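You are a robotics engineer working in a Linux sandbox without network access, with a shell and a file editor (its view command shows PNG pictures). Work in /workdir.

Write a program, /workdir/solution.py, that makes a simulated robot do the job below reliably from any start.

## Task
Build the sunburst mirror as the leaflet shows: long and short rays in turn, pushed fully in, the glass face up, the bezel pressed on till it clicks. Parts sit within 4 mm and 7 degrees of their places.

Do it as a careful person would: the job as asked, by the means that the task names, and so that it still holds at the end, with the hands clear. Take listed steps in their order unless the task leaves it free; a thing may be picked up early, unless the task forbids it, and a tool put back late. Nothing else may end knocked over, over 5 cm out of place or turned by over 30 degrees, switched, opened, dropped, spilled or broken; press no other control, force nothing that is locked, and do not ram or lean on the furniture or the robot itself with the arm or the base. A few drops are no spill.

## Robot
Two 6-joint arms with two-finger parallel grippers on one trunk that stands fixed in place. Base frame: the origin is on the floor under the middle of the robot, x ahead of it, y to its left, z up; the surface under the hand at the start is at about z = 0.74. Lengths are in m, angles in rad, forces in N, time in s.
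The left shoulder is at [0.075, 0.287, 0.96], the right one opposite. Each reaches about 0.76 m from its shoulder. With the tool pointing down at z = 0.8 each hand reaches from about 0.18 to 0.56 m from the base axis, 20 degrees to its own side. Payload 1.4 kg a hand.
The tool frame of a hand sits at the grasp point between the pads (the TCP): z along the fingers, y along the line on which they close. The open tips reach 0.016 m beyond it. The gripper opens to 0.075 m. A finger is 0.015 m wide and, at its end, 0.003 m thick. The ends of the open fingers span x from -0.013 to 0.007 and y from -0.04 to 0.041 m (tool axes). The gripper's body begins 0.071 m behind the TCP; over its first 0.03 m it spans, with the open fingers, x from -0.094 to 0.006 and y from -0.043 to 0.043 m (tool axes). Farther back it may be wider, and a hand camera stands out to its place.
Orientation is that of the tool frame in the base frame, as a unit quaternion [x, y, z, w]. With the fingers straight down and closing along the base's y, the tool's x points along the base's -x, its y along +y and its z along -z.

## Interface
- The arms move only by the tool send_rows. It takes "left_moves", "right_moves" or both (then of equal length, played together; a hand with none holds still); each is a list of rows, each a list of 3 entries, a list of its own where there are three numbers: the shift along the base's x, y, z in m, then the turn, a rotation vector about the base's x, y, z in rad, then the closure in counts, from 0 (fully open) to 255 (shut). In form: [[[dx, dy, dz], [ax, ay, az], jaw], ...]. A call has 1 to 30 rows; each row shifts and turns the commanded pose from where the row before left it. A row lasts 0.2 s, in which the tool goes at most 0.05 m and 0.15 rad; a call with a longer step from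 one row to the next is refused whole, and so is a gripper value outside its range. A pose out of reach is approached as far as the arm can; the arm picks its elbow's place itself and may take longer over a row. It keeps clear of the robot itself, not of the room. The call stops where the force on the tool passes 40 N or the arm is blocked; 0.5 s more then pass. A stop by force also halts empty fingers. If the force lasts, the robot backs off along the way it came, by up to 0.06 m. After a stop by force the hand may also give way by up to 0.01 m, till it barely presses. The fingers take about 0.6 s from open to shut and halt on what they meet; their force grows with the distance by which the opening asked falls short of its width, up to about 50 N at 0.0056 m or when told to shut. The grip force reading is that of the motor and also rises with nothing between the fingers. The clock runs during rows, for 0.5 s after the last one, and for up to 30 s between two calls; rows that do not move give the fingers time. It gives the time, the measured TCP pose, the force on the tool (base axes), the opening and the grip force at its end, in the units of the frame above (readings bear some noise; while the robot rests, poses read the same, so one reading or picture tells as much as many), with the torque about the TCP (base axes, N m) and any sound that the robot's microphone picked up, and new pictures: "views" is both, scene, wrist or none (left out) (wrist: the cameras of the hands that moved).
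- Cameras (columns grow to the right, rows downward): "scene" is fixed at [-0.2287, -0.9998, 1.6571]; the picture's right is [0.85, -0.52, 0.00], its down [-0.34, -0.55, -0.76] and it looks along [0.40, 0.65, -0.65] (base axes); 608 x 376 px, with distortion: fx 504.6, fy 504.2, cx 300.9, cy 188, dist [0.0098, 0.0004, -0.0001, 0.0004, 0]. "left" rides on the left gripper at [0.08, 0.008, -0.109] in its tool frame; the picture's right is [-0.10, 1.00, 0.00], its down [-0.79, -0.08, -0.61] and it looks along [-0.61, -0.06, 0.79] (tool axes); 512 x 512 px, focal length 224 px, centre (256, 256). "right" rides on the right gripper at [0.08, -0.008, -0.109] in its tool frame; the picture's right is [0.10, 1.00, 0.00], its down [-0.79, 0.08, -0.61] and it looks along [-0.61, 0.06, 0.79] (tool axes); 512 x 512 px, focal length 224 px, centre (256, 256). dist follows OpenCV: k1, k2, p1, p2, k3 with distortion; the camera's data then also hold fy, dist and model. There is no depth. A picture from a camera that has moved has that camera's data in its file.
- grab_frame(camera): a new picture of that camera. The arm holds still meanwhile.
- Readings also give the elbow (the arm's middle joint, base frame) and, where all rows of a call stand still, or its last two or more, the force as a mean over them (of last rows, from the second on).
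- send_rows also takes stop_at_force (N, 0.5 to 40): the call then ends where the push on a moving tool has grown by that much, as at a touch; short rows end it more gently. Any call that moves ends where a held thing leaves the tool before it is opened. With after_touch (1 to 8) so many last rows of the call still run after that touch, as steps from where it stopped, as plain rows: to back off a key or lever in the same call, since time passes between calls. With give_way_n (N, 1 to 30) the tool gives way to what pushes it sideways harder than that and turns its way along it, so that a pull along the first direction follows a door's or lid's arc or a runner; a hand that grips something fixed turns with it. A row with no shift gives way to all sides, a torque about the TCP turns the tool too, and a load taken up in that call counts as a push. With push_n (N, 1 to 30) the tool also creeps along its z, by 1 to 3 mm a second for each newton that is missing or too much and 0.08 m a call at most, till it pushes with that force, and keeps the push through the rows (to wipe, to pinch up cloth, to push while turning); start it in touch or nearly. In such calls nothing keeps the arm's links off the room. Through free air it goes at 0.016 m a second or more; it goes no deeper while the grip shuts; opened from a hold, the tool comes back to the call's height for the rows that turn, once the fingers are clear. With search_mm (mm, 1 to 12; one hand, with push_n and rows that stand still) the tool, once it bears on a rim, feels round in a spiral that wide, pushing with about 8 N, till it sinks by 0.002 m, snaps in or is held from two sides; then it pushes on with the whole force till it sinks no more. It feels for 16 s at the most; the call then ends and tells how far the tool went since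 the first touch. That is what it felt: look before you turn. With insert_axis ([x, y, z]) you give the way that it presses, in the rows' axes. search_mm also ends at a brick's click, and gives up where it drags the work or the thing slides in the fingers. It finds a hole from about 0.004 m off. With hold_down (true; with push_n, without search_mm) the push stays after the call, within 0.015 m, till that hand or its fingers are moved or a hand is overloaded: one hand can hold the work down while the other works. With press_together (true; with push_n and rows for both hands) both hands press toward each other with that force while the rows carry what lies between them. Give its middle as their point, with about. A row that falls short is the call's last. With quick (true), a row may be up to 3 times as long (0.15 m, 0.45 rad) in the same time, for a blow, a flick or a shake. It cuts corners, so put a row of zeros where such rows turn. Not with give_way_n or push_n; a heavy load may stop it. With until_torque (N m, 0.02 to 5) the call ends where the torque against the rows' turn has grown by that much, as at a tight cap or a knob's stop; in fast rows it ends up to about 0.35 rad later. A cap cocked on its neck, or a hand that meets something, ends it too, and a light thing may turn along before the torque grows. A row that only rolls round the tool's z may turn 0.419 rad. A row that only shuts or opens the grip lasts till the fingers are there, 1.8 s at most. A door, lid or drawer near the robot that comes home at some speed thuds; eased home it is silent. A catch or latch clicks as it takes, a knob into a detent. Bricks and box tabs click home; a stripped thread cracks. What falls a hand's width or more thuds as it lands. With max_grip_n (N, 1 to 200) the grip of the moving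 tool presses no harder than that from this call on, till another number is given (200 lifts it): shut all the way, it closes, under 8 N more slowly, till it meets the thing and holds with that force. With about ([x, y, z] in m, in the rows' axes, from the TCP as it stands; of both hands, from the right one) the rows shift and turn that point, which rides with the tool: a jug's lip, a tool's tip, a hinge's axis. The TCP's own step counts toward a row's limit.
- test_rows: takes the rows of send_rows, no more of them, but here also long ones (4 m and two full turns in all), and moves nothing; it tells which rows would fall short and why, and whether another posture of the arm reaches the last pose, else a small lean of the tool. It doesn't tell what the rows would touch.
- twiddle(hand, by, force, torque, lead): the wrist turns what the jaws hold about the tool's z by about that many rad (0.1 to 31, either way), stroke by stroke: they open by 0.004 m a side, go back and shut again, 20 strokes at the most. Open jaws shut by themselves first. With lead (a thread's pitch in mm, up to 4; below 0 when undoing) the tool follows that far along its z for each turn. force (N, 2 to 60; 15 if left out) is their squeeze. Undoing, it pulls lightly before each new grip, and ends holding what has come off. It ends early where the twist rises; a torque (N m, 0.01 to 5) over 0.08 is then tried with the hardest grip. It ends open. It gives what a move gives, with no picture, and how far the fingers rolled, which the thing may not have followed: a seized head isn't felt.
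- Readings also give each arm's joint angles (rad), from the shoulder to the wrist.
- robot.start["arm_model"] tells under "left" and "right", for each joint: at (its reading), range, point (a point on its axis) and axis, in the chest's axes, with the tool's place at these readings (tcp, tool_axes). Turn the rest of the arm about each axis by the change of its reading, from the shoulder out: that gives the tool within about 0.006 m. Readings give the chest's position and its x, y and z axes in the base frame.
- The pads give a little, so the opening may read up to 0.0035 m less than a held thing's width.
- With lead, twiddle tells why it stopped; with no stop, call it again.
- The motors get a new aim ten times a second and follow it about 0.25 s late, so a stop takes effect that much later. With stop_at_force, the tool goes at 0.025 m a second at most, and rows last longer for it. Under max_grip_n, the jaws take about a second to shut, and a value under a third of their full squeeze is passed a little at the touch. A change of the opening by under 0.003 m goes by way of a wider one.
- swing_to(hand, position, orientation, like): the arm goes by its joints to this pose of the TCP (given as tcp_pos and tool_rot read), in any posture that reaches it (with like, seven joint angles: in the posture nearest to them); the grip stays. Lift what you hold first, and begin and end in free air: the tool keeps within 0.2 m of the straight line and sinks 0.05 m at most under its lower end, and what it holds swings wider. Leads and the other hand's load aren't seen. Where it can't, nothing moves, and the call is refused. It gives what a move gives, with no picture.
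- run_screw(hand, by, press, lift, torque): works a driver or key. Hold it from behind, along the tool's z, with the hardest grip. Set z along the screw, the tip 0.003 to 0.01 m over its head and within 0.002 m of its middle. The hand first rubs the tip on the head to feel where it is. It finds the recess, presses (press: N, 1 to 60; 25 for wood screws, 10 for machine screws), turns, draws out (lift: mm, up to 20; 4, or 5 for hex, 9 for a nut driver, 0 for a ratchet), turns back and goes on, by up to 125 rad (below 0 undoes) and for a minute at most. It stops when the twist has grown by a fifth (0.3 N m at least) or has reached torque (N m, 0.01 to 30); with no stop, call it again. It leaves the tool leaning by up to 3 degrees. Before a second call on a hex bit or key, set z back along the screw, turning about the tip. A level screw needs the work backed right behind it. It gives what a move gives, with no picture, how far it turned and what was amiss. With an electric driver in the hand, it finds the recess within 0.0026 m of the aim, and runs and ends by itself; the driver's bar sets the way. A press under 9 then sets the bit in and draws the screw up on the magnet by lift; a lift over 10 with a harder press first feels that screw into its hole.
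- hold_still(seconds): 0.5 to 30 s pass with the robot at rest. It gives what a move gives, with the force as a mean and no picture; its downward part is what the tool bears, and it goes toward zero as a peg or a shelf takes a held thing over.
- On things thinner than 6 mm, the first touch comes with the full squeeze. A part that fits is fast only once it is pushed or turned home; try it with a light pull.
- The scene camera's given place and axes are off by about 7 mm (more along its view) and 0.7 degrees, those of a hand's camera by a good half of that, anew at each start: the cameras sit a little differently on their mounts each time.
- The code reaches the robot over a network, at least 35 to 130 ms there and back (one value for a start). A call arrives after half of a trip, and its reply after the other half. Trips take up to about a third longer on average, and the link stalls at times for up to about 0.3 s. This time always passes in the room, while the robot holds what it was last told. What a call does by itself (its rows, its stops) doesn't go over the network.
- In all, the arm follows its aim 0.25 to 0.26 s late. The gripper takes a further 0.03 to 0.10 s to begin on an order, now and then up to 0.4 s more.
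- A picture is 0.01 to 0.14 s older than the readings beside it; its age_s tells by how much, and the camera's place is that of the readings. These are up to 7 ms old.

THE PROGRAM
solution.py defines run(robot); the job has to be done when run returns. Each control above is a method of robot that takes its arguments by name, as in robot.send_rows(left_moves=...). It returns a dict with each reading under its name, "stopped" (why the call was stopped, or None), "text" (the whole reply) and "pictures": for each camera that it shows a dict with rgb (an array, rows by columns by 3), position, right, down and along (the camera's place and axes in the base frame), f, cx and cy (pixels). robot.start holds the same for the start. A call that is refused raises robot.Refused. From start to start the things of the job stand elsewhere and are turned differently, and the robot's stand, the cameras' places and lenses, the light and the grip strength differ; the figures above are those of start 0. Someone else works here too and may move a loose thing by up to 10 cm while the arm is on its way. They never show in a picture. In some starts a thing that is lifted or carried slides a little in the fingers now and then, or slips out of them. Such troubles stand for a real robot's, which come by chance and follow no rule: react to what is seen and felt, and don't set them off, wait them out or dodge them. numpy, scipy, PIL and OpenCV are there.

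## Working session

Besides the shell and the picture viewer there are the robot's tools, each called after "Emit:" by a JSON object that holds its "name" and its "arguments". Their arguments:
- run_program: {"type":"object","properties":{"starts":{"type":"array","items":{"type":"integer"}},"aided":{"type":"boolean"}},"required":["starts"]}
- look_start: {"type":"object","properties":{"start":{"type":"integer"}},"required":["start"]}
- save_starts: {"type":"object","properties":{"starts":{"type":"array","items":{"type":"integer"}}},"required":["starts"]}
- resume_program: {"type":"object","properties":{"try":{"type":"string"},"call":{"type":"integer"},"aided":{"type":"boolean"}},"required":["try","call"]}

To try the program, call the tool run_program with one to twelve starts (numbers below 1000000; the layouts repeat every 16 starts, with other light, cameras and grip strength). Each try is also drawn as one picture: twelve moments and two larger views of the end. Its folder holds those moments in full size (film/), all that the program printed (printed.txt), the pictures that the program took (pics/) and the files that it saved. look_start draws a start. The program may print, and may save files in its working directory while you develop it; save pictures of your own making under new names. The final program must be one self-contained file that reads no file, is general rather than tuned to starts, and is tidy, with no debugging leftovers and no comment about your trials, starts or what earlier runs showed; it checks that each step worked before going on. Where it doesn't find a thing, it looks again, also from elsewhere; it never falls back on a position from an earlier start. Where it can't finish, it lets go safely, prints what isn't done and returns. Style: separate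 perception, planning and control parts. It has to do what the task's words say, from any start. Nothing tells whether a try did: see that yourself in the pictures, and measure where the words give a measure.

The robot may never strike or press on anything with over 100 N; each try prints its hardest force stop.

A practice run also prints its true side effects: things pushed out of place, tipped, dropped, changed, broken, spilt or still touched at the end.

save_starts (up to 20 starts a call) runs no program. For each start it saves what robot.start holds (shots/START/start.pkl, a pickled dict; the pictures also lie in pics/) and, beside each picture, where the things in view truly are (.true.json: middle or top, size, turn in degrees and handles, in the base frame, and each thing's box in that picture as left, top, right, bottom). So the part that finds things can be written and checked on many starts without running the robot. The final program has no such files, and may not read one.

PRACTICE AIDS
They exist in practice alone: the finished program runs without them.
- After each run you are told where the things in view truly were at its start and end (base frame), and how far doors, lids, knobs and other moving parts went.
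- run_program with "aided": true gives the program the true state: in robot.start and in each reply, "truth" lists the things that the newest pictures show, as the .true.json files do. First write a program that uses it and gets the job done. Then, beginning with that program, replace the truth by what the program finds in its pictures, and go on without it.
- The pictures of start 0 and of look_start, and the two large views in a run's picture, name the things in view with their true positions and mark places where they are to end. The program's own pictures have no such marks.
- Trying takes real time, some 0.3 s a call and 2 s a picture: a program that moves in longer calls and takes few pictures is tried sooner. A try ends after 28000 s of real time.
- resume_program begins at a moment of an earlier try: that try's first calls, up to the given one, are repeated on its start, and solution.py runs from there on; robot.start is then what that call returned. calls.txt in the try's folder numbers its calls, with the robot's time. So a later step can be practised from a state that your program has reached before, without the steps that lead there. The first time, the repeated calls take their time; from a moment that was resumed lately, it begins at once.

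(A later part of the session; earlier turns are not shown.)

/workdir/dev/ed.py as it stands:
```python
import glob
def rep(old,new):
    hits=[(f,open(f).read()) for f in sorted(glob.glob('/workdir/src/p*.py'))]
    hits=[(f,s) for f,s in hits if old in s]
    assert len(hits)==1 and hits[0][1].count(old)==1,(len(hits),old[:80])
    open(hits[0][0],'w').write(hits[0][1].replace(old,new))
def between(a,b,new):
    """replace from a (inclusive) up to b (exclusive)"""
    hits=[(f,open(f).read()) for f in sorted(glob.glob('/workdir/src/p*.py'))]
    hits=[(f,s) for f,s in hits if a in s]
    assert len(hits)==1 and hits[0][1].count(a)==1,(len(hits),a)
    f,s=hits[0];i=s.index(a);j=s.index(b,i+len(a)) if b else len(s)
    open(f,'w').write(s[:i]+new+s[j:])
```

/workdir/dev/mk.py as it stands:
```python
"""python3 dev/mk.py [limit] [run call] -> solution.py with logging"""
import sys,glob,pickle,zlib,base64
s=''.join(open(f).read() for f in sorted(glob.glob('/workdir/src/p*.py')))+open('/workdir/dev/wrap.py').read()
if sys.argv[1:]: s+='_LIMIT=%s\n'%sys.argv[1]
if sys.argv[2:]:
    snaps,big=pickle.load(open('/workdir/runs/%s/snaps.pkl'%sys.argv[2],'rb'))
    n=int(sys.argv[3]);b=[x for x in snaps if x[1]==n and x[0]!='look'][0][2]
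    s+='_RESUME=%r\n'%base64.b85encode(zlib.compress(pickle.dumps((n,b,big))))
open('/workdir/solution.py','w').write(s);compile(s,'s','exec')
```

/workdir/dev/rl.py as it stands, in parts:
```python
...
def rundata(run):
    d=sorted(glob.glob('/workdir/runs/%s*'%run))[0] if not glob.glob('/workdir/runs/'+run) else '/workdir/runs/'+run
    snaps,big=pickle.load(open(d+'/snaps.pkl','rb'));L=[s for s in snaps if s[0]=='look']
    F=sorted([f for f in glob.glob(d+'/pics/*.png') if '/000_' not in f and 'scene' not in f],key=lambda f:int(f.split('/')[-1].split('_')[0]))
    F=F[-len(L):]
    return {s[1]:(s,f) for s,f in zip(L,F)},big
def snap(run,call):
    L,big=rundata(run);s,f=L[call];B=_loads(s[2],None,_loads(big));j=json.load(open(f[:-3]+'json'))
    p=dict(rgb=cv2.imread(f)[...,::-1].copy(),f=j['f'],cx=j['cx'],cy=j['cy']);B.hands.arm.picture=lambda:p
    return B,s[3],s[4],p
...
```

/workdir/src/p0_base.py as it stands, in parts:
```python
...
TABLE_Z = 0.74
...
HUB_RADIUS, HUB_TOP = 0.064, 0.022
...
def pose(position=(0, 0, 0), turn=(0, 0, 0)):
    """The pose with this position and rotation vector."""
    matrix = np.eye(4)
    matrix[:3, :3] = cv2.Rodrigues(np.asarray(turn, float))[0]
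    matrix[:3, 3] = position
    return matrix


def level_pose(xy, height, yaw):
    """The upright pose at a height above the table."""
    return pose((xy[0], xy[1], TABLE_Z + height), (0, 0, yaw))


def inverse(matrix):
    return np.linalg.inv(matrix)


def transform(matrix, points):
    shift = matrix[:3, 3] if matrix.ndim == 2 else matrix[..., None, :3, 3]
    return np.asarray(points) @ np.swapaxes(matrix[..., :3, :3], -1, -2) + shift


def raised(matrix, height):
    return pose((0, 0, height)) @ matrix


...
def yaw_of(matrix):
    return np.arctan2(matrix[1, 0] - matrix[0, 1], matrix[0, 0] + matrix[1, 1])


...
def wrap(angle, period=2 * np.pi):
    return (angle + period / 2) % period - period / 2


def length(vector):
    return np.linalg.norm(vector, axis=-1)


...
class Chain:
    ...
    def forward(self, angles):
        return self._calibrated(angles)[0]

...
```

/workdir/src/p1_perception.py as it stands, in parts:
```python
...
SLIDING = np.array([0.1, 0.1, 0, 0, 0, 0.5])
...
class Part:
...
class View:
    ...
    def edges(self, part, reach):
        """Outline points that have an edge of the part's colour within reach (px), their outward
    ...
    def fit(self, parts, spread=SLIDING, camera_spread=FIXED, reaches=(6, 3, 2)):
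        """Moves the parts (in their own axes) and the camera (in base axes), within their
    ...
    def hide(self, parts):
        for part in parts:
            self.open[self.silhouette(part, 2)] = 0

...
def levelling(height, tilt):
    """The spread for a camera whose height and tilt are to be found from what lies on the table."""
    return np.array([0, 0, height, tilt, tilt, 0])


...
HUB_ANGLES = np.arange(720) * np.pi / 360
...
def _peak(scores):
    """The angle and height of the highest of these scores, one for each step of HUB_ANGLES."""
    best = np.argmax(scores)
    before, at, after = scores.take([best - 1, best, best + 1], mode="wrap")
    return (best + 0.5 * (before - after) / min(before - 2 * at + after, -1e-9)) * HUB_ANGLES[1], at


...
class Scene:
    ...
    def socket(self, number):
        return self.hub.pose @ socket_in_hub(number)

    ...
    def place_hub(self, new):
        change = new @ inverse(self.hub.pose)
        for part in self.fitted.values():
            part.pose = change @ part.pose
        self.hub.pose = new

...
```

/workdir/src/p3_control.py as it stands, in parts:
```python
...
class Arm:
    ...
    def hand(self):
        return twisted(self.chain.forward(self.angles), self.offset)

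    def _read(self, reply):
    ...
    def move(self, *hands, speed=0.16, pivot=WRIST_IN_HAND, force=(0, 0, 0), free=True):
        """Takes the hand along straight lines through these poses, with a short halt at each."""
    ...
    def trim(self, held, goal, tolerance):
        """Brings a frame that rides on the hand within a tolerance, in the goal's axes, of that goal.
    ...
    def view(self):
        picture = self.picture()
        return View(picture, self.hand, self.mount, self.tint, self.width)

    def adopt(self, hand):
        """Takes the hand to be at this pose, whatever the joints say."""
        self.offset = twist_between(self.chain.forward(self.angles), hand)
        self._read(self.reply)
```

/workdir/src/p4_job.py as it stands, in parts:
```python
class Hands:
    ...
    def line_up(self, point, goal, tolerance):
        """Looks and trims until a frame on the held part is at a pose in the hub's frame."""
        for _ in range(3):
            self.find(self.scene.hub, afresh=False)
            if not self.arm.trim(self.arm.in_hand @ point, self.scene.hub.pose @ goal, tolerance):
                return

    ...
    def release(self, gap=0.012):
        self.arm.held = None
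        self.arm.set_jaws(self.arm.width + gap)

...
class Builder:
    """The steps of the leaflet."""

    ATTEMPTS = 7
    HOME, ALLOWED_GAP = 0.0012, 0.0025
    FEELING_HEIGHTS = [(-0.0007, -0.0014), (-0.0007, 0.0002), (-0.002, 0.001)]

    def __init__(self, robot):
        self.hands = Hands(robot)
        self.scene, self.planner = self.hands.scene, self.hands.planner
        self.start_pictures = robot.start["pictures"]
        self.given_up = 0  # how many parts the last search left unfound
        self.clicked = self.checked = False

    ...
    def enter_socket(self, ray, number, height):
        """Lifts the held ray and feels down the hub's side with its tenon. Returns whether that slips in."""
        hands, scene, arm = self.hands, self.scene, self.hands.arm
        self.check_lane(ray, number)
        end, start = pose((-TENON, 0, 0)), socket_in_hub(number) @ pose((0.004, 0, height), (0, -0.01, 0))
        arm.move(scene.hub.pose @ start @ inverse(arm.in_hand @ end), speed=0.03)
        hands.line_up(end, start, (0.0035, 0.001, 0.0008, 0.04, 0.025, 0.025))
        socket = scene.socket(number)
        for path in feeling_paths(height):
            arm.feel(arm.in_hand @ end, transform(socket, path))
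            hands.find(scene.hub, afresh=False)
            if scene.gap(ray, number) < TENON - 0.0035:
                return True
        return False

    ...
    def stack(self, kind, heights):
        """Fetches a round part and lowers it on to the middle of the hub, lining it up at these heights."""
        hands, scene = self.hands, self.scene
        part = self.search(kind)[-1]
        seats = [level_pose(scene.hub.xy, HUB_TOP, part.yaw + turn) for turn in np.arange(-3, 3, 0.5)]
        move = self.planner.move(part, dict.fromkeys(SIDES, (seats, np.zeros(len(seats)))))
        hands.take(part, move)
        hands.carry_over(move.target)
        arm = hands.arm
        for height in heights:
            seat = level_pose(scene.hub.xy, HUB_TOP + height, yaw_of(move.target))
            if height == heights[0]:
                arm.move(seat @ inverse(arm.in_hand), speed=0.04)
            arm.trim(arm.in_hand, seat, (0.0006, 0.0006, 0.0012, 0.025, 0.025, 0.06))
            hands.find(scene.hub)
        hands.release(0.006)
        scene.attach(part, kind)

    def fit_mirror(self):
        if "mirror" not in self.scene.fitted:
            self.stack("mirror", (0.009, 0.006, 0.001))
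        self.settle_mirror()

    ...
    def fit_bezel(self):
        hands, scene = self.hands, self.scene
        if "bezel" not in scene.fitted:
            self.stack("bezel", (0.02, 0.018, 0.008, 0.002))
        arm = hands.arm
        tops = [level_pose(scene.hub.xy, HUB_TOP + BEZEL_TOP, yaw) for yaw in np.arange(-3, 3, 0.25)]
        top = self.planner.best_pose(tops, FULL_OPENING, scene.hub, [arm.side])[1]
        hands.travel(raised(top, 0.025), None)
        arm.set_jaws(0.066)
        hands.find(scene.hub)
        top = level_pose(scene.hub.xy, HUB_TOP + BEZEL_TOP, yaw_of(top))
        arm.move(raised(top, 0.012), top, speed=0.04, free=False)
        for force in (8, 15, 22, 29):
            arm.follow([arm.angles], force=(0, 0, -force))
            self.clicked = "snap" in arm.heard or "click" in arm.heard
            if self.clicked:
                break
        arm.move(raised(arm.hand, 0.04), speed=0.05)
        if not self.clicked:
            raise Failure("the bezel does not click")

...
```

```bash
cd /workdir/dev; python3 - <<'E'
from ed import *
between('''        arm = hands.arm
        for height in heights:
            seat = level_pose(scene.hub.xy''','''        hands.release(0.006)''','''        arm, tolerance = hands.arm, (0.0007, 0.0007, 0.0012, 0.025, 0.025, 0.06)
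        seat = pose((0, 0, HUB_TOP), (0, 0, yaw_of(move.target) - scene.hub.yaw))
        arm.move(scene.hub.pose @ raised(seat, heights[0] + 0.002) @ inverse(arm.in_hand), speed=0.04)
        for height in heights:
            hands.line_up(np.eye(4), raised(seat, height), tolerance)
        arm.trim(arm.in_hand, scene.hub.pose @ raised(seat, 0.001), tolerance)
''')
rep('self.stack("mirror", (0.009, 0.006, 0.001))','self.stack("mirror", [0.006])')
rep('self.stack("bezel", (0.02, 0.018, 0.008, 0.002))','self.stack("bezel", [0.018, 0.008])')
rep('FEELING_HEIGHTS = [(-0.0007, -0.0014), (-0.0007, 0.0002), (-0.002, 0.001)]','FEELING_HEIGHTS = [(-0.0009, -0.0015), (-0.0009, 0.0002), (-0.002, 0.001)]')
rep("Lifts the held ray and feels down the hub's side","Lifts the held ray and feels up the hub's side")
E
cd ..; python3 dev/mk.py 1500
```

```text
(no output)
```

Emit:
{"name": "run_program", "arguments": {"starts": [2,0], "aided": true}}

```text
start 2: the program ran to its end; ended at 1087 s after 528 calls; force stops 0; side effects: none; picture: runs/033_start2/film.png
truly, at the start (base frame, m): mirror hub middle [0.44, 0.08, 0.752], turned -90.0 degrees; long gold ray middle [0.37, 0.499, 0.746], turned -107.0 degrees; short teal ray middle [0.309, -0.199, 0.746], turned -107.0 degrees; long gold ray middle [0.291, 0.082, 0.746], turned -93.0 degrees; short teal ray middle [0.486, -0.064, 0.746], turned -39.0 degrees; long gold ray middle [0.423, 0.196, 0.746], turned 175.0 degrees; short teal ray middle [0.337, -0.108, 0.746], turned -80.0 degrees; long gold ray middle [0.489, 0.422, 0.746], turned -114.0 degrees; short teal ray middle [0.551, -0.171, 0.746], turned 146.0 degrees; long gold ray middle [0.5, 0.311, 0.746], turned 5.0 degrees; short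 teal ray middle [0.534, 0.116, 0.746], turned -92.0 degrees; long gold ray middle [0.557, -0.076, 0.746], turned -76.0 degrees; short teal ray middle [0.442, -0.206, 0.746], turned -129.0 degrees; round mirror middle [0.354, 0.303, 0.747], turned 21.0 degrees; gold bezel middle [0.606, -0.332, 0.752], turned -33.0 degrees; leaflet middle [0.679, 0.08, 0.887], turned -90.0 degrees
truly, at the end (base frame, m): mirror hub middle [0.374, 0.013, 0.752], turned -94.0 degrees; long gold ray middle [0.297, 0.066, 0.75], turned 145.0 degrees; short teal ray middle [0.453, 0.007, 0.75], turned -5.0 degrees; long gold ray middle [0.451, -0.039, 0.75], turned -33.0 degrees; long gold ray middle [0.367, -0.08, 0.75], turned -95.0 degrees; short teal ray middle [0.448, -0.066, 0.746], turned -42.0 degrees; long gold ray middle [0.382, 0.106, 0.75], turned 85.0 degrees; long gold ray middle [0.458, 0.054, 0.75], turned 26.0 degrees; short teal ray middle [0.34, 0.084, 0.75], turned 115.0 degrees; long gold ray middle [0.29, -0.028, 0.75], turned -155.0 degrees; round mirror middle [0.354, 0.303, 0.747], turned 21.0 degrees; gold bezel middle [0.606, -0.332, 0.752], turned -33.0 degrees; oak table top middle [0.4, -0.55, 0.796], turned -90.0 degrees; stopper pack middle [0.335, 0.61, 0.75], turned -95.0 degrees; brown mailer right inner wall middle [0.38, 0.731, 0.741], turned to -0.0 degrees (shut 90.0, open 0.0)
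truly, parts that move: brown mailer right inner wall turns from 90 (shut) to 0 (open) degrees: -0 at the start, -0 to -0 on the way, -0 at the end
Stopped: the short ray is not where it was.
Not done: fitting 4 of the rays; checking that the rays are fully in; laying the mirror in; pressing the bezel on.
real [994. 212.] calls 528 failures 20

start 0: the program ran to its end; ended at 883 s after 456 calls; force stops 0; side effects: none; picture: runs/033_start0/film.png
truly, at the start (base frame, m): mirror hub middle [0.374, 0.16, 0.752], turned -14.0 degrees; long gold ray middle [0.571, 0.092, 0.746], turned -98.0 degrees; short teal ray middle [0.444, 0.03, 0.746], turned 65.0 degrees; long gold ray middle [0.544, -0.121, 0.746], turned -114.0 degrees; short teal ray middle [0.46, -0.28, 0.746], turned -21.0 degrees; long gold ray middle [0.358, -0.133, 0.746], turned -138.0 degrees; short teal ray middle [0.471, -0.086, 0.746], turned 113.0 degrees; long gold ray middle [0.347, 0.318, 0.746], turned -159.0 degrees; short teal ray middle [0.334, -0.025, 0.746], turned 10.0 degrees; long gold ray middle [0.515, 0.107, 0.746], turned 71.0 degrees; short teal ray middle [0.299, -0.299, 0.746], turned 12.0 degrees; long gold ray middle [0.517, 0.325, 0.746], turned 172.0 degrees; short teal ray middle [0.461, -0.394, 0.746], turned -38.0 degrees; round mirror middle [0.427, 0.41, 0.747], turned -8.0 degrees; gold bezel middle [0.331, -0.506, 0.752], turned -23.0 degrees; leaflet middle [0.678, -0.047, 0.887], turned -89.0 degrees
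truly, at the end (base frame, m): mirror hub middle [0.379, 0.004, 0.752], turned 179.0 degrees; long gold ray middle [0.581, 0.092, 0.746], turned -91.0 degrees; short teal ray middle [0.345, 0.258, 0.746], turned 20.0 degrees; long gold ray middle [0.442, -0.105, 0.746], turned -61.0 degrees; short teal ray middle [0.46, -0.28, 0.746], turned -21.0 degrees; long gold ray middle [0.472, 0.002, 0.75], turned -1.0 degrees; short teal ray middle [0.491, -0.217, 0.746], turned 23.0 degrees; long gold ray middle [0.331, -0.076, 0.75], turned -120.0 degrees; short teal ray middle [0.347, -0.259, 0.746], turned -35.0 degrees; long gold ray middle [0.285, 0.008, 0.75], turned 177.0 degrees; short teal ray middle [0.299, -0.299, 0.746], turned 12.0 degrees; long gold ray middle [0.333, 0.085, 0.75], turned 120.0 degrees; short teal ray middle [0.461, -0.394, 0.746], turned -38.0 degrees; round mirror middle [0.427, 0.41, 0.747], turned -8.0 degrees; gold bezel middle [0.331, -0.506, 0.752], turned -23.0 degrees; stopper pack middle [0.335, 0.51, 0.75], turned -95.0 degrees
truly, parts that move: brown mailer right inner wall turns from 90 (shut) to 0 (open) degrees: -0 at the start, -0 to -0 on the way, -0 at the end
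Stopped: the hub has moved.
Not done: fitting 8 of the rays; checking that the rays are fully in; laying the mirror in; pressing the bezel on.
real [804. 153.] calls 456 failures 9
```

```bash
cd /workdir; grep -n "FAILURE\|STOPPED\|HEARD\|fit_ray " runs/033_start2/log.txt | cut -d: -f2- | sed 's/  */ /g'; echo; grep -n "FAILURE\|STOPPED\|HEARD\|fit_ray " runs/033_start0/log.txt | cut -d: -f2- | sed 's/  */ /g'
```

```text
 30 74 fit_ray long
 60 137 FAILURE the long ray is not where it was w=50.0
 113 243 fit_ray long
 153 320 fit_ray long
 180 373 fit_ray long
 216 440 fit_ray long
 258 530 fit_ray long
 299 617 fit_ray short
 340 706 fit_ray short
 373 770 fit_ray short
 392 808 FAILURE the hub has moved w=15.9
 399 824 fit_ray short
 407 839 FAILURE the hub has moved w=15.9
 414 854 fit_ray short
 422 870 FAILURE the hub has moved w=15.9
 429 885 fit_ray short
 438 902 FAILURE the hub has moved w=15.9
 445 917 fit_ray short
 463 956 FAILURE the short ray is not in the fingers as it should be w=0.0
 467 962 fit_ray short
 469 966 FAILURE the short ray is not where it was w=49.7
 473 971 FAILURE the short ray is not where it was w=49.7
 478 984 FAILURE the short ray is not where it was w=49.7
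 483 997 FAILURE the short ray is not where it was w=49.7
 487 1003 FAILURE the short ray is not where it was w=49.7
 491 1009 FAILURE the short ray is not where it was w=49.7
 496 1022 FAILURE the short ray is not where it was w=49.7
 498 1024 fit_ray short
 501 1035 FAILURE the short ray is not where it was w=49.7
 505 1041 FAILURE the short ray is not where it was w=49.7
 509 1047 FAILURE the short ray is not where it was w=49.7
 513 1053 FAILURE the short ray is not where it was w=49.7
 518 1065 FAILURE the short ray is not where it was w=49.7
 523 1077 FAILURE the short ray is not where it was w=49.7
 527 1084 FAILURE the short ray is not where it was w=49.7

 31 76 fit_ray long
 102 224 FAILURE the hub is not in the fingers as it should be w=0.0
 106 230 fit_ray long
 146 307 fit_ray long
 180 371 fit_ray long
 221 457 fit_ray long
 228 474 FAILURE the long ray is not in the fingers as it should be w=0.0
 232 481 fit_ray long
 263 546 fit_ray long
 293 605 FAILURE the hub has moved w=16.0
 297 612 fit_ray long
 322 655 FAILURE the hub has moved w=16.1
 326 662 fit_ray long
 351 704 FAILURE the hub has moved w=16.1
 355 710 fit_ray long
 380 752 FAILURE the hub has moved w=16.0
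 384 758 fit_ray long
 404 793 FAILURE the hub has moved w=16.0
 411 806 fit_ray long
 424 827 FAILURE the hub has moved w=16.1
 428 833 fit_ray long
 453 875 FAILURE the hub has moved w=16.0
```

```bash
cd /workdir; dev/v 033_start2 373 475 | cut -c1-190; echo; dev/v 033_start0 90 106 | cut -c1-190
```

```text
 373 770 fit_ray short
 373 770 slide_hub 0.989 right
 373 770 take hub@[369 -11]/31 right g138 ->[370 0]/88
 376 778 look r z76.6 off(-2.2 -0.4 -0.2) w75.1 hubmove[0.3 -0.5]/0.1 err[-5 -7]/0.4
 377 780 trim x0 [-0.7 -0.4 -0.7] [0.0 0.3 -0.0]
 383 791 look r z53.3 off(-3.9 -0.3 -0.1) w75.1 hubmove[-2.3 2.0]/0.1 err[-4 -7]/-0.3
 383 791 take short@[364 -221]/-125 right g38 ->[415 -80]/-62
 385 795 look r z62.7 off(0.5 0.0 0.0) w50.0
 387 799 trim x1 [-0.4 -0.6 -0.4] [-0.3 0.3 -0.3]
 392 808 look r z50.0 off(-0.1 -0.0 0.0) w15.9 hubmove[-5.0 17.9]/163.2 err[-9 11]/-17.1 sup0.92 slid[-0.1 -2.2 -0.1] end[29.2 20.7 41.6][-0.2 -0.2 16.3] gap49.4/T36.4 heldz52.7/T53 tilt1
 392 808 FAILURE the hub has moved w=15.9
 392 808 recover
 392 808 let_go
 399 824 look r z112.7 off(-0.2 -0.2 -0.1) w74.5 hubmove[6.5 -13.9]/-163.1 err[-3 -3]/-0.2
 399 824 fit_ray short
 399 824 take short@[344 -200]/-153 right g38 ->[416 -76]/-62
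 401 826 look r z55.3 off(-0.2 -0.0 -0.1) w49.4 hubmove[-1.3 -1.5]/-0.2 err[-4 -4]/-0.5
 402 828 trim x0 [1.0 0.5 0.9] [0.2 -0.2 -0.0]
 407 839 look r z51.9 off(-0.0 -0.0 0.0) w15.9 hubmove[-5.6 19.3]/163.5 err[-10 15]/-17.0 sup0.94 slid[-0.9 -1.7 -0.2] end[27.2 23.1 44.2][-0.1 -0.4 15.9] gap47.4/T31.5 heldz55.4/T55 tilt1
 407 839 FAILURE the hub has moved w=15.9
 407 839 recover
 407 839 let_go
 414 854 look r z108.8 off(0.1 -0.1 -0.1) w75.1 hubmove[6.2 -17.3]/-163.1 err[-4 -2]/-0.0
 414 854 fit_ray short
 414 854 take short@[344 -200]/-152 right g38 ->[416 -76]/-62
 416 857 look r z54.1 off(-0.0 0.0 -0.0) w50.0 hubmove[0.4 -1.9]/-1.0 err[-3 -4]/-1.1
 417 859 trim x0 [0.7 -0.6 1.2] [-0.0 0.1 -0.2]
 422 870 look r z54.4 off(-0.0 -0.0 0.0) w15.9 hubmove[-6.0 15.9]/162.8 err[-9 12]/-18.3 sup0.92 slid[-1.0 -1.5 -0.1] end[26.4 -23.7 46.1][-0.3 -0.3 -13.5] gap46.9/T34.2 heldz57.3/T57 tilt1
 422 870 FAILURE the hub has moved w=15.9
 422 870 recover
 422 870 let_go
 429 885 look r z115.3 off(-0.1 -0.2 -0.2) w75.1 hubmove[6.2 -15.6]/-161.8 err[-3 -4]/-0.2
 429 885 fit_ray short
 429 885 take short@[344 -201]/-153 right g38 ->[416 -77]/-62
 431 888 look r z54.6 off(-0.5 -0.1 -0.0) w50.0 hubmove[-0.8 -0.3]/-0.4 err[-4 -4]/-0.5
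 433 891 trim x1 [0.0 -1.4 -0.7] [0.3 0.2 -0.4]
 438 902 look r z51.2 off(-0.0 -0.0 0.0) w15.9 hubmove[-5.6 23.0]/165.1 err[-10 19]/-15.4 sup0.92 slid[-0.8 -0.5 -0.3] end[32.1 19.6 43.3][-0.2 -1.0 14.3] gap52.4/T32.9 heldz54.9/T54 tilt1
 438 902 FAILURE the hub has moved w=15.9
 438 902 recover
 438 902 let_go
 445 917 look r z110.6 off(-0.2 -0.1 -0.1) w74.5 hubmove[6.5 -24.3]/-164.9 err[-3 -5]/-0.3
 445 917 fit_ray short
 445 917 take short@[341 -204]/-152 right g38 ->[416 -79]/-62
 447 920 look r z54.6 off(-0.2 -0.1 -0.1) w49.4 hubmove[-0.8 0.6]/-0.1 err[-4 -5]/-0.4
 448 922 trim x0 [0.7 0.3 1.5] [-0.2 0.0 0.1]
 453 933 look r z52.7 off(-0.0 -0.0 0.0) w15.9 hubmove[-4.8 15.7]/8.9 err[-9 11]/8.5 sup0.93 slid[-1.1 1.1 -0.2] end[23.2 -17.6 44.1][-0.3 -0.2 -9.3] gap43.9/T31.0 heldz55.2/T55 tilt1
 456 938 grip_level short@[434 -64]/-54
 460 950 look r z54.1 off(-2.7 -0.3 -0.4) w50.0 hubmove[4.6 -18.3]/-8.9 err[-4 -6]/-0.4
 461 952 trim x0 [0.1 1.5 -0.2] [0.3 0.0 -0.2]
 463 956 FAILURE the short ray is not in the fingers as it should be w=0.0
 463 956 recover
 463 956 let_go
 467 962 look r z114.6 off(-4.0 -0.3 -0.2) w74.8 hubmove[1.0 1.3]/-2.0 err[-3 -7]/-0.3
 467 962 fit_ray short
 467 962 park short@[445 -74]/-42
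 467 962 take short@[445 -74]/-42 right g157 ->[330 -201]/3
 469 966 look r z53.7 off(-3.0 -0.5 0.0) w49.7 hubmove[-0.9 -0.9]/0.1 err[-4 -8]/-0.3
 469 966 FAILURE the short ray is not where it was w=49.7
 469 966 recover
 469 966 let_go
 471 968 look r z107.8 off(-3.6 -0.5 0.1) w74.8 hubmove[0.8 0.0]/0.4 err[-3 -8]/0.1
 471 968 park short@[445 -74]/-42
 471 968 take short@[445 -74]/-42 right g164 ->[330 -201]/3
 473 971 look r z50.4 off(-2.8 -0.3 0.1) w49.7 hubmove[-1.4 -0.4]/-0.3 err[-5 -8]/-0.2
 473 971 FAILURE the short ray is not where it was w=49.7
 473 971 recover
 473 971 let_go
 475 974 look r z106.4 off(-2.1 -0.4 0.0) w74.8 hubmove[0.4 0.1]/0.1 err[-4 -8]/-0.1
 475 974 park short@[445 -74]/-42
 475 974 take short@[445 -74]/-42 right g196 ->[375 -209]/-132

 92 204 look r z51.2 off(-0.8 0.4 -0.6) w16.0 sup0.92 slid[-2.2 0.5 -0.1] heldz55.0/T54 tilt0
 95 210 slide_hub 0.215 right
 95 210 take hub@[362 158]/-14 left g132 ->[365 0]/-2
 99 219 look l z72.7 off(-0.8 -0.0 -0.2) w74.6 hubmove[-0.2 4.2]/0.8 err[-13 2]/0.5
 100 221 trim x0 [1.8 0.4 1.5] [0.3 -0.4 0.0]
 102 224 FAILURE the hub is not in the fingers as it should be w=0.0
 102 224 recover
 102 224 let_go
 106 230 look l z113.4 off(-2.1 0.2 -0.2) w75.0 hubmove[-52.9 -15.7]/2.9 err[-11 2]/0.4
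 106 230 fit_ray long
 106 230 slide_hub 0.220 left
 106 230 take hub@[309 147]/-11 left g126 ->[365 0]/2
```

```bash
cd /workdir; dev/v 033_start0 221 330 | cut -c1-190
```

```text
 221 457 fit_ray long
 221 457 take long@[557 94]/-98 right g300 ->[416 -83]/-59
 225 469 look r z51.5 off(2.2 0.2 -0.1) w50.0
 226 471 trim x0 [-0.7 -1.4 -0.4] [-0.3 0.1 -0.1]
 228 474 FAILURE the long ray is not in the fingers as it should be w=0.0
 228 474 recover
 228 474 let_go
 232 481 look r z102.6 off(1.3 0.1 -0.1) w75.0 hubmove[-1.9 0.7]/0.0 err[-14 1]/-0.1
 232 481 fit_ray long
 232 481 take long@[355 -199]/179 right g38 ->[414 -82]/-59
 234 487 look r z55.4 off(0.7 0.1 -0.3) w50.0 hubmove[-0.4 -0.5]/1.4 err[-14 0]/1.3
 235 489 trim x0 [0.5 1.1 3.4] [0.3 -0.2 -0.2]
 240 501 look r z50.5 off(1.3 -0.0 -0.0) w16.0 sup0.77 slid[0.2 -0.4 -0.2] heldz55.3/T55 tilt1
 243 507 grip_level long@[430 -107]/-58
 247 519 look r z54.5 off(-0.4 -0.3 -0.1) w50.0 hubmove[-1.1 -0.8]/-0.1 err[-15 -0]/1.3
 248 521 trim x0 [-1.0 1.8 2.1] [0.1 0.1 0.2]
 251 525 look r z0.8 off(-0.1 -0.2 -0.3) w16.0 hubmove[0.8 -0.3]/-0.3 err[-14 -1]/1.0 sup0.94 slid[0.2 -1.2 -0.1] end[11.2 -1.2 -4.4][0.2 0.8 0.2] gap32.2/T32.5 heldz5.8/T6 tilt0
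 251 525 enter_socket long@[429 -107]/-58 6 -0.001
 253 528 look r z2.6 off(-0.9 -0.2 -0.3) w16.0 hubmove[-0.2 -0.1]/-0.2 err[-14 -1]/0.8 sup0.92 slid[0.0 -0.0 0.0] end[3.7 2.0 -3.6][0.2 -0.6 0.2] gap24.7/T24.7 heldz7.9/T8 tilt1
 255 531 trim x2 [0.0 -0.4 0.7] [-0.4 -1.5 -1.0]
 256 532 look r z4.0 off(-0.5 -0.2 -0.3) w16.0 hubmove[-0.2 -0.3]/0.2 err[-15 -1]/1.0 sup0.93 slid[0.0 -0.0 0.0] end[3.9 0.5 -1.2][0.4 0.9 0.8] gap24.9/T24.7 heldz9.0/T9 tilt1
 256 532 trim x0 [0.1 -0.5 0.3] [-0.4 -1.4 -0.8]
 258 536 look r z4.5 off(-0.4 -0.3 -0.4) w16.0 hubmove[-0.2 0.2]/0.1 err[-15 -1]/1.1 sup0.95 slid[0.0 -0.0 0.0] end[-1.5 0.0 -0.4][0.5 1.3 1.6] gap19.5/T19.4 heldz9.5/T9 tilt1
 260 541 look r z5.6 off(-0.4 -0.2 -0.4) w16.0 hubmove[0.2 0.8]/0.3 err[-15 -1]/1.4 sup0.83 slid[0.0 -0.0 0.0] end[-7.5 -1.0 1.5][0.7 2.5 2.1] gap13.5/T14.4 heldz10.3/T9 tilt4
 260 541 push_home long@[421 -89]/-56 6
 262 544 look r z7.0 off(-1.4 -0.3 -0.4) w16.0 hubmove[0.3 1.0]/-0.4 err[-14 -0]/0.9 sup0.67 slid[0.0 -0.0 0.0] end[-21.3 -0.3 1.0][0.1 -0.3 0.0] gap-0.3/T-0.2 heldz12.3/T11 tilt1
 263 546 fit_ray long
 263 546 slide_hub 0.979 right
 263 546 take hub@[364 1]/122 right g102 ->[365 0]/178
 266 553 look r z76.4 off(-0.1 -0.0 -0.3) w75.0 hubmove[-0.5 -0.9]/-1.3 err[-15 -1]/-0.4
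 267 555 trim x0 [-0.8 -1.1 -0.8] [-0.2 0.3 -0.1]
 273 566 look r z52.4 off(-1.8 -0.0 -0.2) w75.0 hubmove[-1.1 0.1]/0.7 err[-14 -2]/-0.5
 273 566 take long@[531 -122]/-114 right g301 ->[411 -83]/-61
 275 570 look r z49.3 off(2.1 -0.1 -0.6) w50.0 hubmove[-1.9 3.6]/-0.2 err[-16 2]/-0.6
 277 573 trim x1 [-1.3 -1.4 2.3] [-0.6 -0.2 0.1]
 282 584 look r z52.4 off(0.9 0.1 -0.0) w15.8 hubmove[1.0 -2.0]/0.4 err[-15 0]/-0.2 sup0.67 slid[-1.8 2.1 -0.2] end[9.5 0.0 41.7][-0.6 -1.7 -0.5] gap30.5/T32.2 heldz54.2/T54 tilt1
 285 588 grip_level long@[424 -105]/-61
 289 599 look r z54.5 off(-1.4 -0.1 -0.2) w49.8 hubmove[0.8 -1.0]/0.4 err[-14 -1]/0.2
 290 601 trim x0 [0.1 -0.4 1.4] [-0.3 0.0 0.0]
 293 605 look r z4.2 off(0.5 -0.2 -0.2) w16.0 hubmove[-1.0 -0.3]/168.2 err[-15 -1]/-11.7 sup0.97 slid[-0.9 0.3 -0.3] end[11.1 18.5 -2.8][-0.1 1.6 10.2] gap31.7/T35.0 heldz6.8/T6 tilt0
 293 605 enter_socket long@[427 -108]/-63 4 -0.001
 293 605 FAILURE the hub has moved w=16.0
 293 605 recover
 293 605 let_go
 297 612 look r z112.3 off(-1.2 -0.1 -0.1) w75.0 hubmove[1.4 1.6]/-168.1 err[-14 0]/0.2
 297 612 fit_ray long
 297 612 park long@[428 -107]/-62
 297 612 take long@[428 -107]/-62 right g0 ->[328 -192]/-17
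 299 615 look r z54.1 off(-0.5 -0.1 -0.3) w50.0 hubmove[-0.9 -1.1]/168.6 err[-15 -1]/-11.2
 300 616 trim x0 [0.4 1.0 0.1] [-0.2 0.0 -0.1]
 305 626 look r z52.0 off(-1.4 0.2 -0.5) w15.8 hubmove[1.6 0.3]/-169.2 err[-13 -1]/-0.4 sup0.94 slid[-0.3 0.7 -0.2] heldz54.2/T52 tilt1
 308 632 take long@[355 -200]/-17 right g0 ->[412 -82]/-61
 311 637 look r z57.1 off(-0.8 0.2 -0.4) w49.9 hubmove[-1.0 0.5]/0.5 err[-14 -0]/0.0
 312 639 trim x0 [0.9 -1.1 0.4] [-0.1 -0.2 -0.1]
 317 648 look r z51.7 off(-0.2 -0.2 -0.1) w16.0 hubmove[-1.5 -0.8]/0.4 err[-16 -1]/0.4 sup0.98 slid[-1.7 0.4 -0.1] end[10.8 1.8 44.5][-0.3 0.2 -0.4] gap31.8/T31.4 heldz55.4/T56 tilt1
 320 653 grip_level long@[424 -106]/-61
 322 655 look r z-0.1 off(-0.6 0.1 -0.1) w16.1 hubmove[0.3 0.1]/167.5 err[-15 -1]/-12.1 sup0.97 slid[-0.2 1.5 -0.0] end[9.0 16.3 -5.1][0.0 0.8 12.6] gap29.4/T31.4 heldz5.2/T6 tilt0
 322 655 enter_socket long@[425 -105]/-61 4 -0.001
 322 655 FAILURE the hub has moved w=16.1
 322 655 recover
 322 655 let_go
 326 662 look r z114.3 off(-2.1 -0.2 -0.1) w74.8 hubmove[2.0 1.0]/-167.6 err[-13 0]/0.3
 326 662 fit_ray long
 326 662 park long@[427 -104]/-60
 326 662 take long@[427 -104]/-60 right g0 ->[327 -192]/-15
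 328 665 look r z54.9 off(-0.7 -0.3 -0.2) w49.8 hubmove[-1.2 -1.2]/-0.1 err[-14 -1]/0.2
 329 667 trim x0 [0.8 1.1 0.9] [0.0 0.1 -0.2]
```

```bash
cd /workdir/dev; python3 rl.py 033_start2 3 1.0 0,0,512,350 392 453 469 033_start0:225 293 299
```

```text
(no output)
```

View /workdir/dev/m.jpg

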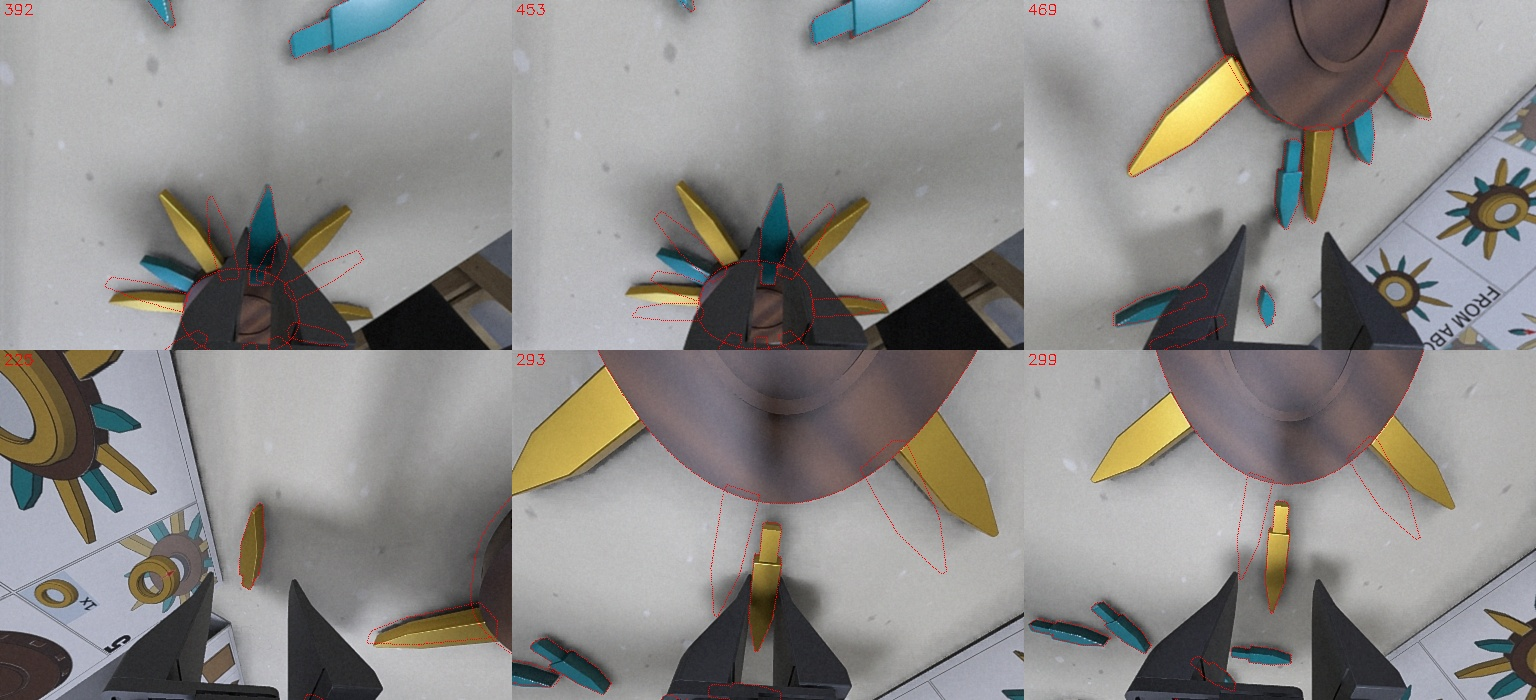

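```bash
cd /workdir/dev; cat lib.py; for r in 033_start2 033_start0; do grep -c enter_socket ../runs/$r/log.txt;  grep -c "= False" ../runs/$r/log.txt; grep -c push_home ../runs/$r/log.txt; done
cat > gr2.py <<'E'
from rl import *
for run in sys.argv[1:]:
  L,_=rundata(run)
  for n in L:
    B,T,args,p=snap(run,n);sc=B.scene;arm=B.hands.arm
    if sc.hub is None or not sc.grain.seen.any(): continue
    th=[t for t in T if t['name']=='mirror hub']
    if not th: continue
    if args[1].get('afresh',True) and (not args[0] or args[0][0]): arm.adopt(arm.chain.forward(arm.angles))
    v=arm.view();v.hide([arm.held] if arm.held else [])
    if length(sc.hub.xy-v.camera[:2,3])>.09 or v.camera[2,3]>TABLE_Z+.2: continue
    if abs(wrap(sc.hub.yaw-np.radians(th[0]['yaw']),np.pi))>.1: continue
    hub=Part('hub',sc.hub.pose);v.fit([hub],SLIDING,reaches=(24,12,6));w=v.open.copy();v.hide(sc.fitted.values());v.fit([hub],SLIDING,levelling(.002,.006))
    sc.place_hub(hub.pose)
    g=sc.grain
    def matched(now, known): return np.fft.irfft(np.sum(np.fft.rfft(now) * np.fft.rfft(known).conj(), axis=0))
    stripes, seen = g._read(v, hub);known = g.stripes / np.maximum(g.seen, 1)
    s=matched(stripes, known)/np.sqrt((matched(stripes ** 2, g.seen > 0) + 0.3) * (matched(seen, known ** 2) + 0.3))
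    near=np.abs(wrap(HUB_ANGLES))<.15
    t,l=_peak(s*near);t2,l2=_peak(s*~near)
    v.open=w;v.hide([hub]);rs=[]
    for k,r in sc.fitted.items():
        q=Part(r.kind,sc.socket(k)@pose(turn=(0,.03,0)),r.solids);v.fit([q],np.array([.001,.005,.0003,0,.005,.03]),reaches=(12,6,3,2))
        pts=v.edges(q,3)[0]
        if len(pts)>40 and q.support>.6:
            e=transform(inverse(sc.socket(k))@q.pose,(-.01,0,0));rs.append('%d:%.1f(%.0f,%d)'%(k,np.degrees(e[1]/.054),np.degrees(yaw_of(inverse(sc.socket(k))@q.pose)),len(pts)))
    print(n,'z%.0f'%((v.hand[2,3]-TABLE_Z)*1e3),'T%.1f'%-np.degrees(wrap(hub.yaw-np.radians(th[0]['yaw']),np.pi)),'g%.1f %.2f|%.2f'%(np.degrees(wrap(t)),l,l2),*rs)
E
python3 gr2.py 033_start0 033_start2
```

```text
import pickle,sys,glob,time
for _f in ('p0_base','p1_perception','p2_planning','p3_control','p4_job'):
    if glob.glob(f'/workdir/src/{_f}.py'): exec(compile(open(f'/workdir/src/{_f}.py').read(),f'/workdir/src/{_f}.py','exec'))
np.set_printoptions(suppress=True,linewidth=200,precision=2)
KIND={'mirror hub':'hub','long gold ray':'long','short teal ray':'short','round mirror':'mirror','gold bezel':'bezel'}
def true_parts(truth): return [Part.lying(KIND[t['name']],np.array(t['centre'][:2]),np.radians(t['yaw'])) for t in truth if t['name'] in KIND and 'yaw' in t]
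def load(s):
    f=glob.glob(f'/workdir/runs/0[01][09]_start{s}/survey.pkl')[0]
    st,log=pickle.load(open(f,'rb'))
    T=[]
    for r in [st]+[r for _,r in log]:
        for t in r['truth']:
            if 'centre' in t and 'yaw' in t and not any(o['name']==t['name'] and np.allclose(o['centre'],t['centre'],atol=.003) for o in T):T.append(t)
    return st,log,T
def draw(v,parts,scale=2,rows=350,text=True):
    im=cv2.resize(np.clip(v.rgb[:rows,:,::-1]*180,0,255).astype(np.uint8),None,fx=scale,fy=scale,interpolation=cv2.INTER_CUBIC)
    for p in parts:
        P,n=v.outline(p)
        for u in (v.project(P)+.5)*scale:
            if 0<=u[0]<im.shape[1] and 0<=u[1]<im.shape[0]: im[int(u[1]),int(u[0])]=(0,0,255)
        if text: cv2.putText(im,'%d'%(p.support*100),tuple(np.clip(v.project(p.centre)*scale+10,-999,9999).astype(int).tolist()),0,.45,(255,0,0),1)
    return im
def sheet(ims,cols,out='/workdir/dev/m.jpg'):
    ims=list(ims)
    while len(ims)%cols: ims.append(np.zeros_like(ims[0]))
    cv2.imwrite(out,np.vstack([np.hstack(ims[i:i+cols]) for i in range(0,len(ims),cols)]))
def campose(p): return pose(p['position'],Rotation.from_matrix(np.array([p['right'],p['down'],p['along']]).T).as_rotvec())
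def masks(v,rows=350):
    im=np.clip(v.rgb[:rows,:,::-1]*180,0,255).astype(np.uint8)
    for k,c in dict(table=(200,255,200),hub=(0,0,255),long=(0,255,255),short=(255,255,0),mirror=(255,0,0)).items(): im[v.masks[k][:rows]]=c
    im[v.open[:rows]==0]//=2
    return im
8
0
8
10
0
4
99 z73 T0.3 g0.8 0.82|0.25
108 z71 T-0.4 g-0.1 0.86|0.26
115 z56 T-0.3 g0.5 0.75|0.22
130 z56 T-0.7 g-0.3 0.81|0.41
135 z3 T-0.4 g0.0 0.70|0.52
137 z7 T-0.4 g-0.0 0.82|0.38
141 z8 T-0.5 g-0.1 0.81|0.42
143 z9 T-0.3 g-0.0 0.85|0.36
145 z10 T0.7 g0.5 0.90|0.25
149 z75 T0.2 g-0.0 0.83|0.20 2:0.3(-0,163)
156 z53 T0.4 g-0.1 0.72|0.27 2:0.2(-1,183)
164 z44 T0.5 g-0.4 0.85|0.40 2:0.1(-0,127)
169 z-0 T0.9 g-0.3 0.79|0.47
171 z2 T1.2 g0.2 0.76|0.29 2:0.7(0,158)
173 z3 T1.0 g-0.0 0.78|0.30 2:0.5(-0,156)
175 z4 T1.0 g0.1 0.76|0.29 2:0.6(-0,150)
177 z4 T-0.1 g-0.4 0.71|0.32 2:0.4(-1,144)
179 z5 T0.3 g-0.2 0.80|0.28 2:-0.4(-1,124)
183 z75 T0.5 g0.3 0.84|0.29 2:0.8(-1,129) 0:0.5(0,162)
190 z55 T0.0 g-0.3 0.80|0.24 2:-0.1(3,124) 0:0.0(-1,185)
206 z54 T-0.7 g-1.4 0.73|0.33 0:-1.3(-2,121)
210 z1 T0.7 g-0.3 0.57|0.37
212 z5 T1.0 g0.6 0.73|0.34 0:1.1(-0,155)
214 z6 T0.4 g-0.1 0.74|0.33 0:0.3(-1,154)
216 z7 T0.5 g0.1 0.77|0.32 0:0.5(-1,148)
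218 z7 T0.4 g0.2 0.81|0.26 0:0.4(-1,139)
220 z8 T-0.8 g-0.9 0.86|0.26 0:-1.0(-2,120)
247 z54 T-1.3 g-0.1 0.84|0.56
251 z0 T-1.3 g-0.3 0.81|0.58
253 z3 T-1.0 g-0.2 0.69|0.47
256 z4 T-0.8 g0.1 0.73|0.49
258 z4 T-1.0 g0.0 0.64|0.44
260 z6 T-1.1 g0.2 0.59|0.45
262 z7 T-1.4 g-0.4 0.75|0.33
273 z52 T1.2 g0.7 0.79|0.26 2:0.7(2,123) 0:0.4(-1,108) 6:0.6(1,84)
289 z54 T0.2 g0.4 0.68|0.62 2:0.2(1,117) 6:-0.7(0,104)
293 z4 T-0.2 g2.1 0.53|0.67 6:-0.8(-0,122)
299 z54 T-0.2 g0.1 0.61|0.66 2:0.2(0,115) 6:-1.2(0,109)
317 z51 T-0.0 g0.4 0.65|0.65 2:0.4(1,118) 6:-0.9(0,106)
322 z-0 T-0.4 g1.4 0.57|0.61 6:-1.1(-0,115)
328 z54 T-0.3 g-0.1 0.72|0.60 2:-0.2(1,114) 6:-1.1(-0,103)
346 z52 T-0.2 g0.2 0.66|0.65 2:0.0(0,117) 6:-1.2(0,106)
351 z2 T-0.4 g1.9 0.54|0.64 6:-1.0(-1,121)
357 z57 T-0.1 g0.1 0.68|0.62 2:0.3(1,113) 6:-1.0(0,104)
375 z50 T0.1 g0.2 0.68|0.63 2:0.5(1,117) 6:-1.0(0,106)
380 z-0 T-0.2 g1.7 0.57|0.64 6:-0.9(-0,118)
386 z56 T-0.2 g-0.2 0.70|0.62 2:-0.1(0,115) 6:-1.3(-0,104)
404 z52 T-0.2 g0.1 0.61|0.68 2:0.2(0,119) 6:-1.3(0,108)
419 z51 T-0.2 g0.2 0.66|0.64 2:0.2(1,119) 6:-1.0(0,106)
424 z2 T-0.3 g2.2 0.53|0.67 6:-0.8(-0,123)
430 z53 T-0.3 g0.1 0.67|0.65 2:0.2(0,115) 6:-1.2(0,106)
448 z53 T-0.3 g-0.1 0.71|0.63 2:0.0(0,116) 6:-1.2(0,105)
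453 z2 T-0.2 g2.7 0.50|0.69 6:-0.8(-0,120)
83 z51 T0.5 g0.3 0.83|0.23
100 z55 T-0.1 g-0.3 0.85|0.51
104 z4 T0.2 g0.3 0.77|0.52
106 z8 T-0.2 g-0.0 0.84|0.54
108 z9 T-0.1 g0.1 0.84|0.52
110 z10 T-0.3 g0.1 0.84|0.46
112 z10 T-0.4 g-0.3 0.85|0.25
123 z53 T0.4 g0.2 0.85|0.28 6:0.1(1,84)
131 z54 T1.4 g1.2 0.92|0.38 6:1.2(2,87)
137 z58 T0.2 g-0.5 0.80|0.43 6:-0.2(0,104)
141 z3 T0.6 g-0.1 0.67|0.47 6:-0.1(1,111)
143 z6 T0.8 g0.4 0.73|0.43 6:0.1(1,100)
146 z7 T0.3 g0.0 0.76|0.44 6:-0.3(1,98)
148 z7 T0.2 g-0.1 0.80|0.45 6:-0.4(1,116)
150 z8 T0.2 g-0.1 0.82|0.46 6:0.0(0,108)
152 z9 T0.1 g-0.2 0.86|0.29 6:-0.2(0,100)
164 z49 T0.3 g-0.2 0.86|0.61 6:-0.2(0,106)
169 z1 T0.5 g0.3 0.76|0.42 6:0.4(1,120)
171 z4 T0.3 g-0.2 0.77|0.48 6:0.3(0,117)
173 z5 T0.5 g0.1 0.80|0.52 6:0.5(0,118)
175 z5 T0.5 g0.1 0.81|0.50 6:0.5(1,116)
177 z6 T0.4 g-0.2 0.85|0.43 6:0.1(1,108)
179 z6 T0.7 g0.1 0.90|0.35 6:-0.0(1,103)
190 z54 T-0.4 g0.2 0.83|0.31 6:-0.5(1,44) 8:0.2(1,82)
200 z48 T-0.7 g-0.1 0.82|0.44 8:-0.3(1,106)
205 z1 T-0.5 g0.0 0.72|0.53 8:-0.3(1,122)
207 z5 T-0.6 g-0.2 0.77|0.38 8:0.0(1,122)
209 z6 T-0.3 g0.2 0.75|0.41 8:0.5(1,110)
211 z6 T-0.5 g-0.1 0.76|0.46 8:-0.2(1,115)
213 z6 T0.6 g0.6 0.80|0.39 8:-0.2(1,108)
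215 z7 T0.0 g-0.7 0.86|0.29 8:-0.5(1,102)
226 z54 T-0.4 g-0.2 0.81|0.18 4:-0.3(-0,108) 8:-0.4(1,47) 10:-0.4(0,81)
243 z50 T-0.2 g-0.3 0.87|0.59 10:-0.2(0,106)
249 z0 T0.2 g-0.6 0.85|0.68 10:-0.1(1,121)
251 z4 T0.8 g-0.2 0.83|0.46 10:0.9(1,118)
253 z5 T1.0 g0.0 0.81|0.42 10:0.8(1,112)
255 z5 T1.0 g-0.2 0.81|0.42 10:-0.2(1,107)
257 z6 T1.3 g0.8 0.84|0.24 10:0.7(2,99)
268 z55 T0.2 g-0.0 0.85|0.23 6:-0.7(-0,108) 4:0.2(-1,121) 10:-0.8(1,45) 0:-0.5(-1,81)
285 z57 T-0.0 g-0.4 0.85|0.40 4:-1.3(-0,114) 0:-0.6(-1,104)
289 z1 T0.4 g-0.1 0.73|0.37 0:-0.0(-1,129)
291 z7 T0.6 g0.4 0.78|0.43 4:-0.4(0,140) 0:0.4(-0,120)
294 z7 T0.2 g-0.1 0.76|0.44 4:-0.7(-0,141) 0:0.1(-1,121)
296 z7 T0.4 g0.3 0.84|0.48 4:-0.1(0,133) 0:0.0(-0,108)
298 z7 T-0.9 g-0.4 0.87|0.40 4:-1.1(-0,115) 0:-0.5(-1,101)
309 z56 T-0.3 g-0.2 0.77|0.21 6:-0.5(-1,131) 4:-0.4(-0,103) 10:0.3(1,42) 0:-0.8(1,43) 2:-0.4(0,148)
325 z57 T-1.4 g-1.4 0.87|0.47 10:-2.3(1,94) 0:-1.9(-1,91) 2:-1.4(-1,98)
331 z4 T-0.0 g-0.2 0.86|0.58 0:-0.1(0,116) 2:-0.1(0,127)
333 z9 T0.1 g-0.2 0.84|0.54 0:-0.3(1,109) 2:0.1(1,119)
335 z9 T0.3 g-0.1 0.84|0.51 0:-0.2(1,107) 2:0.1(1,115)
337 z10 T0.4 g0.3 0.84|0.44 10:1.7(-1,61) 0:-0.0(1,96) 2:0.3(1,107)
339 z9 T0.1 g0.2 0.87|0.37 4:-0.3(-1,104) 10:0.1(1,87) 0:-0.4(0,86) 2:-0.4(0,94)
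357 z55 T-5.5 g-5.4 0.85|0.64 8:-5.6(-4,102) 10:-5.2(-5,92)
363 z4 T-0.1 g-0.3 0.74|0.32 8:-0.0(1,129) 10:0.1(0,112)
365 z6 T0.2 g0.2 0.77|0.34 8:0.4(1,121) 10:0.5(1,111)
368 z8 T-0.0 g0.2 0.77|0.36 8:0.2(1,121) 10:0.4(1,111)
370 z9 T-0.2 g-0.1 0.84|0.30 8:-0.0(1,113) 10:0.1(1,101)
372 z10 T-0.1 g0.3 0.87|0.27 6:0.1(0,92) 8:0.4(1,92) 10:0.5(1,84) 0:-0.1(0,59)
383 z53 T0.5 g0.1 0.89|0.21 6:-0.3(-0,111) 4:0.1(-0,165) 8:-0.6(1,129) 0:-0.2(-0,44) 2:0.3(1,67) 9:-0.5(1,54)
513 z55 T0.0 g-0.8 0.87|0.41 6:-0.6(-1,134) 8:-0.6(1,97) 10:-0.1(0,88) 9:-1.1(1,54)
```

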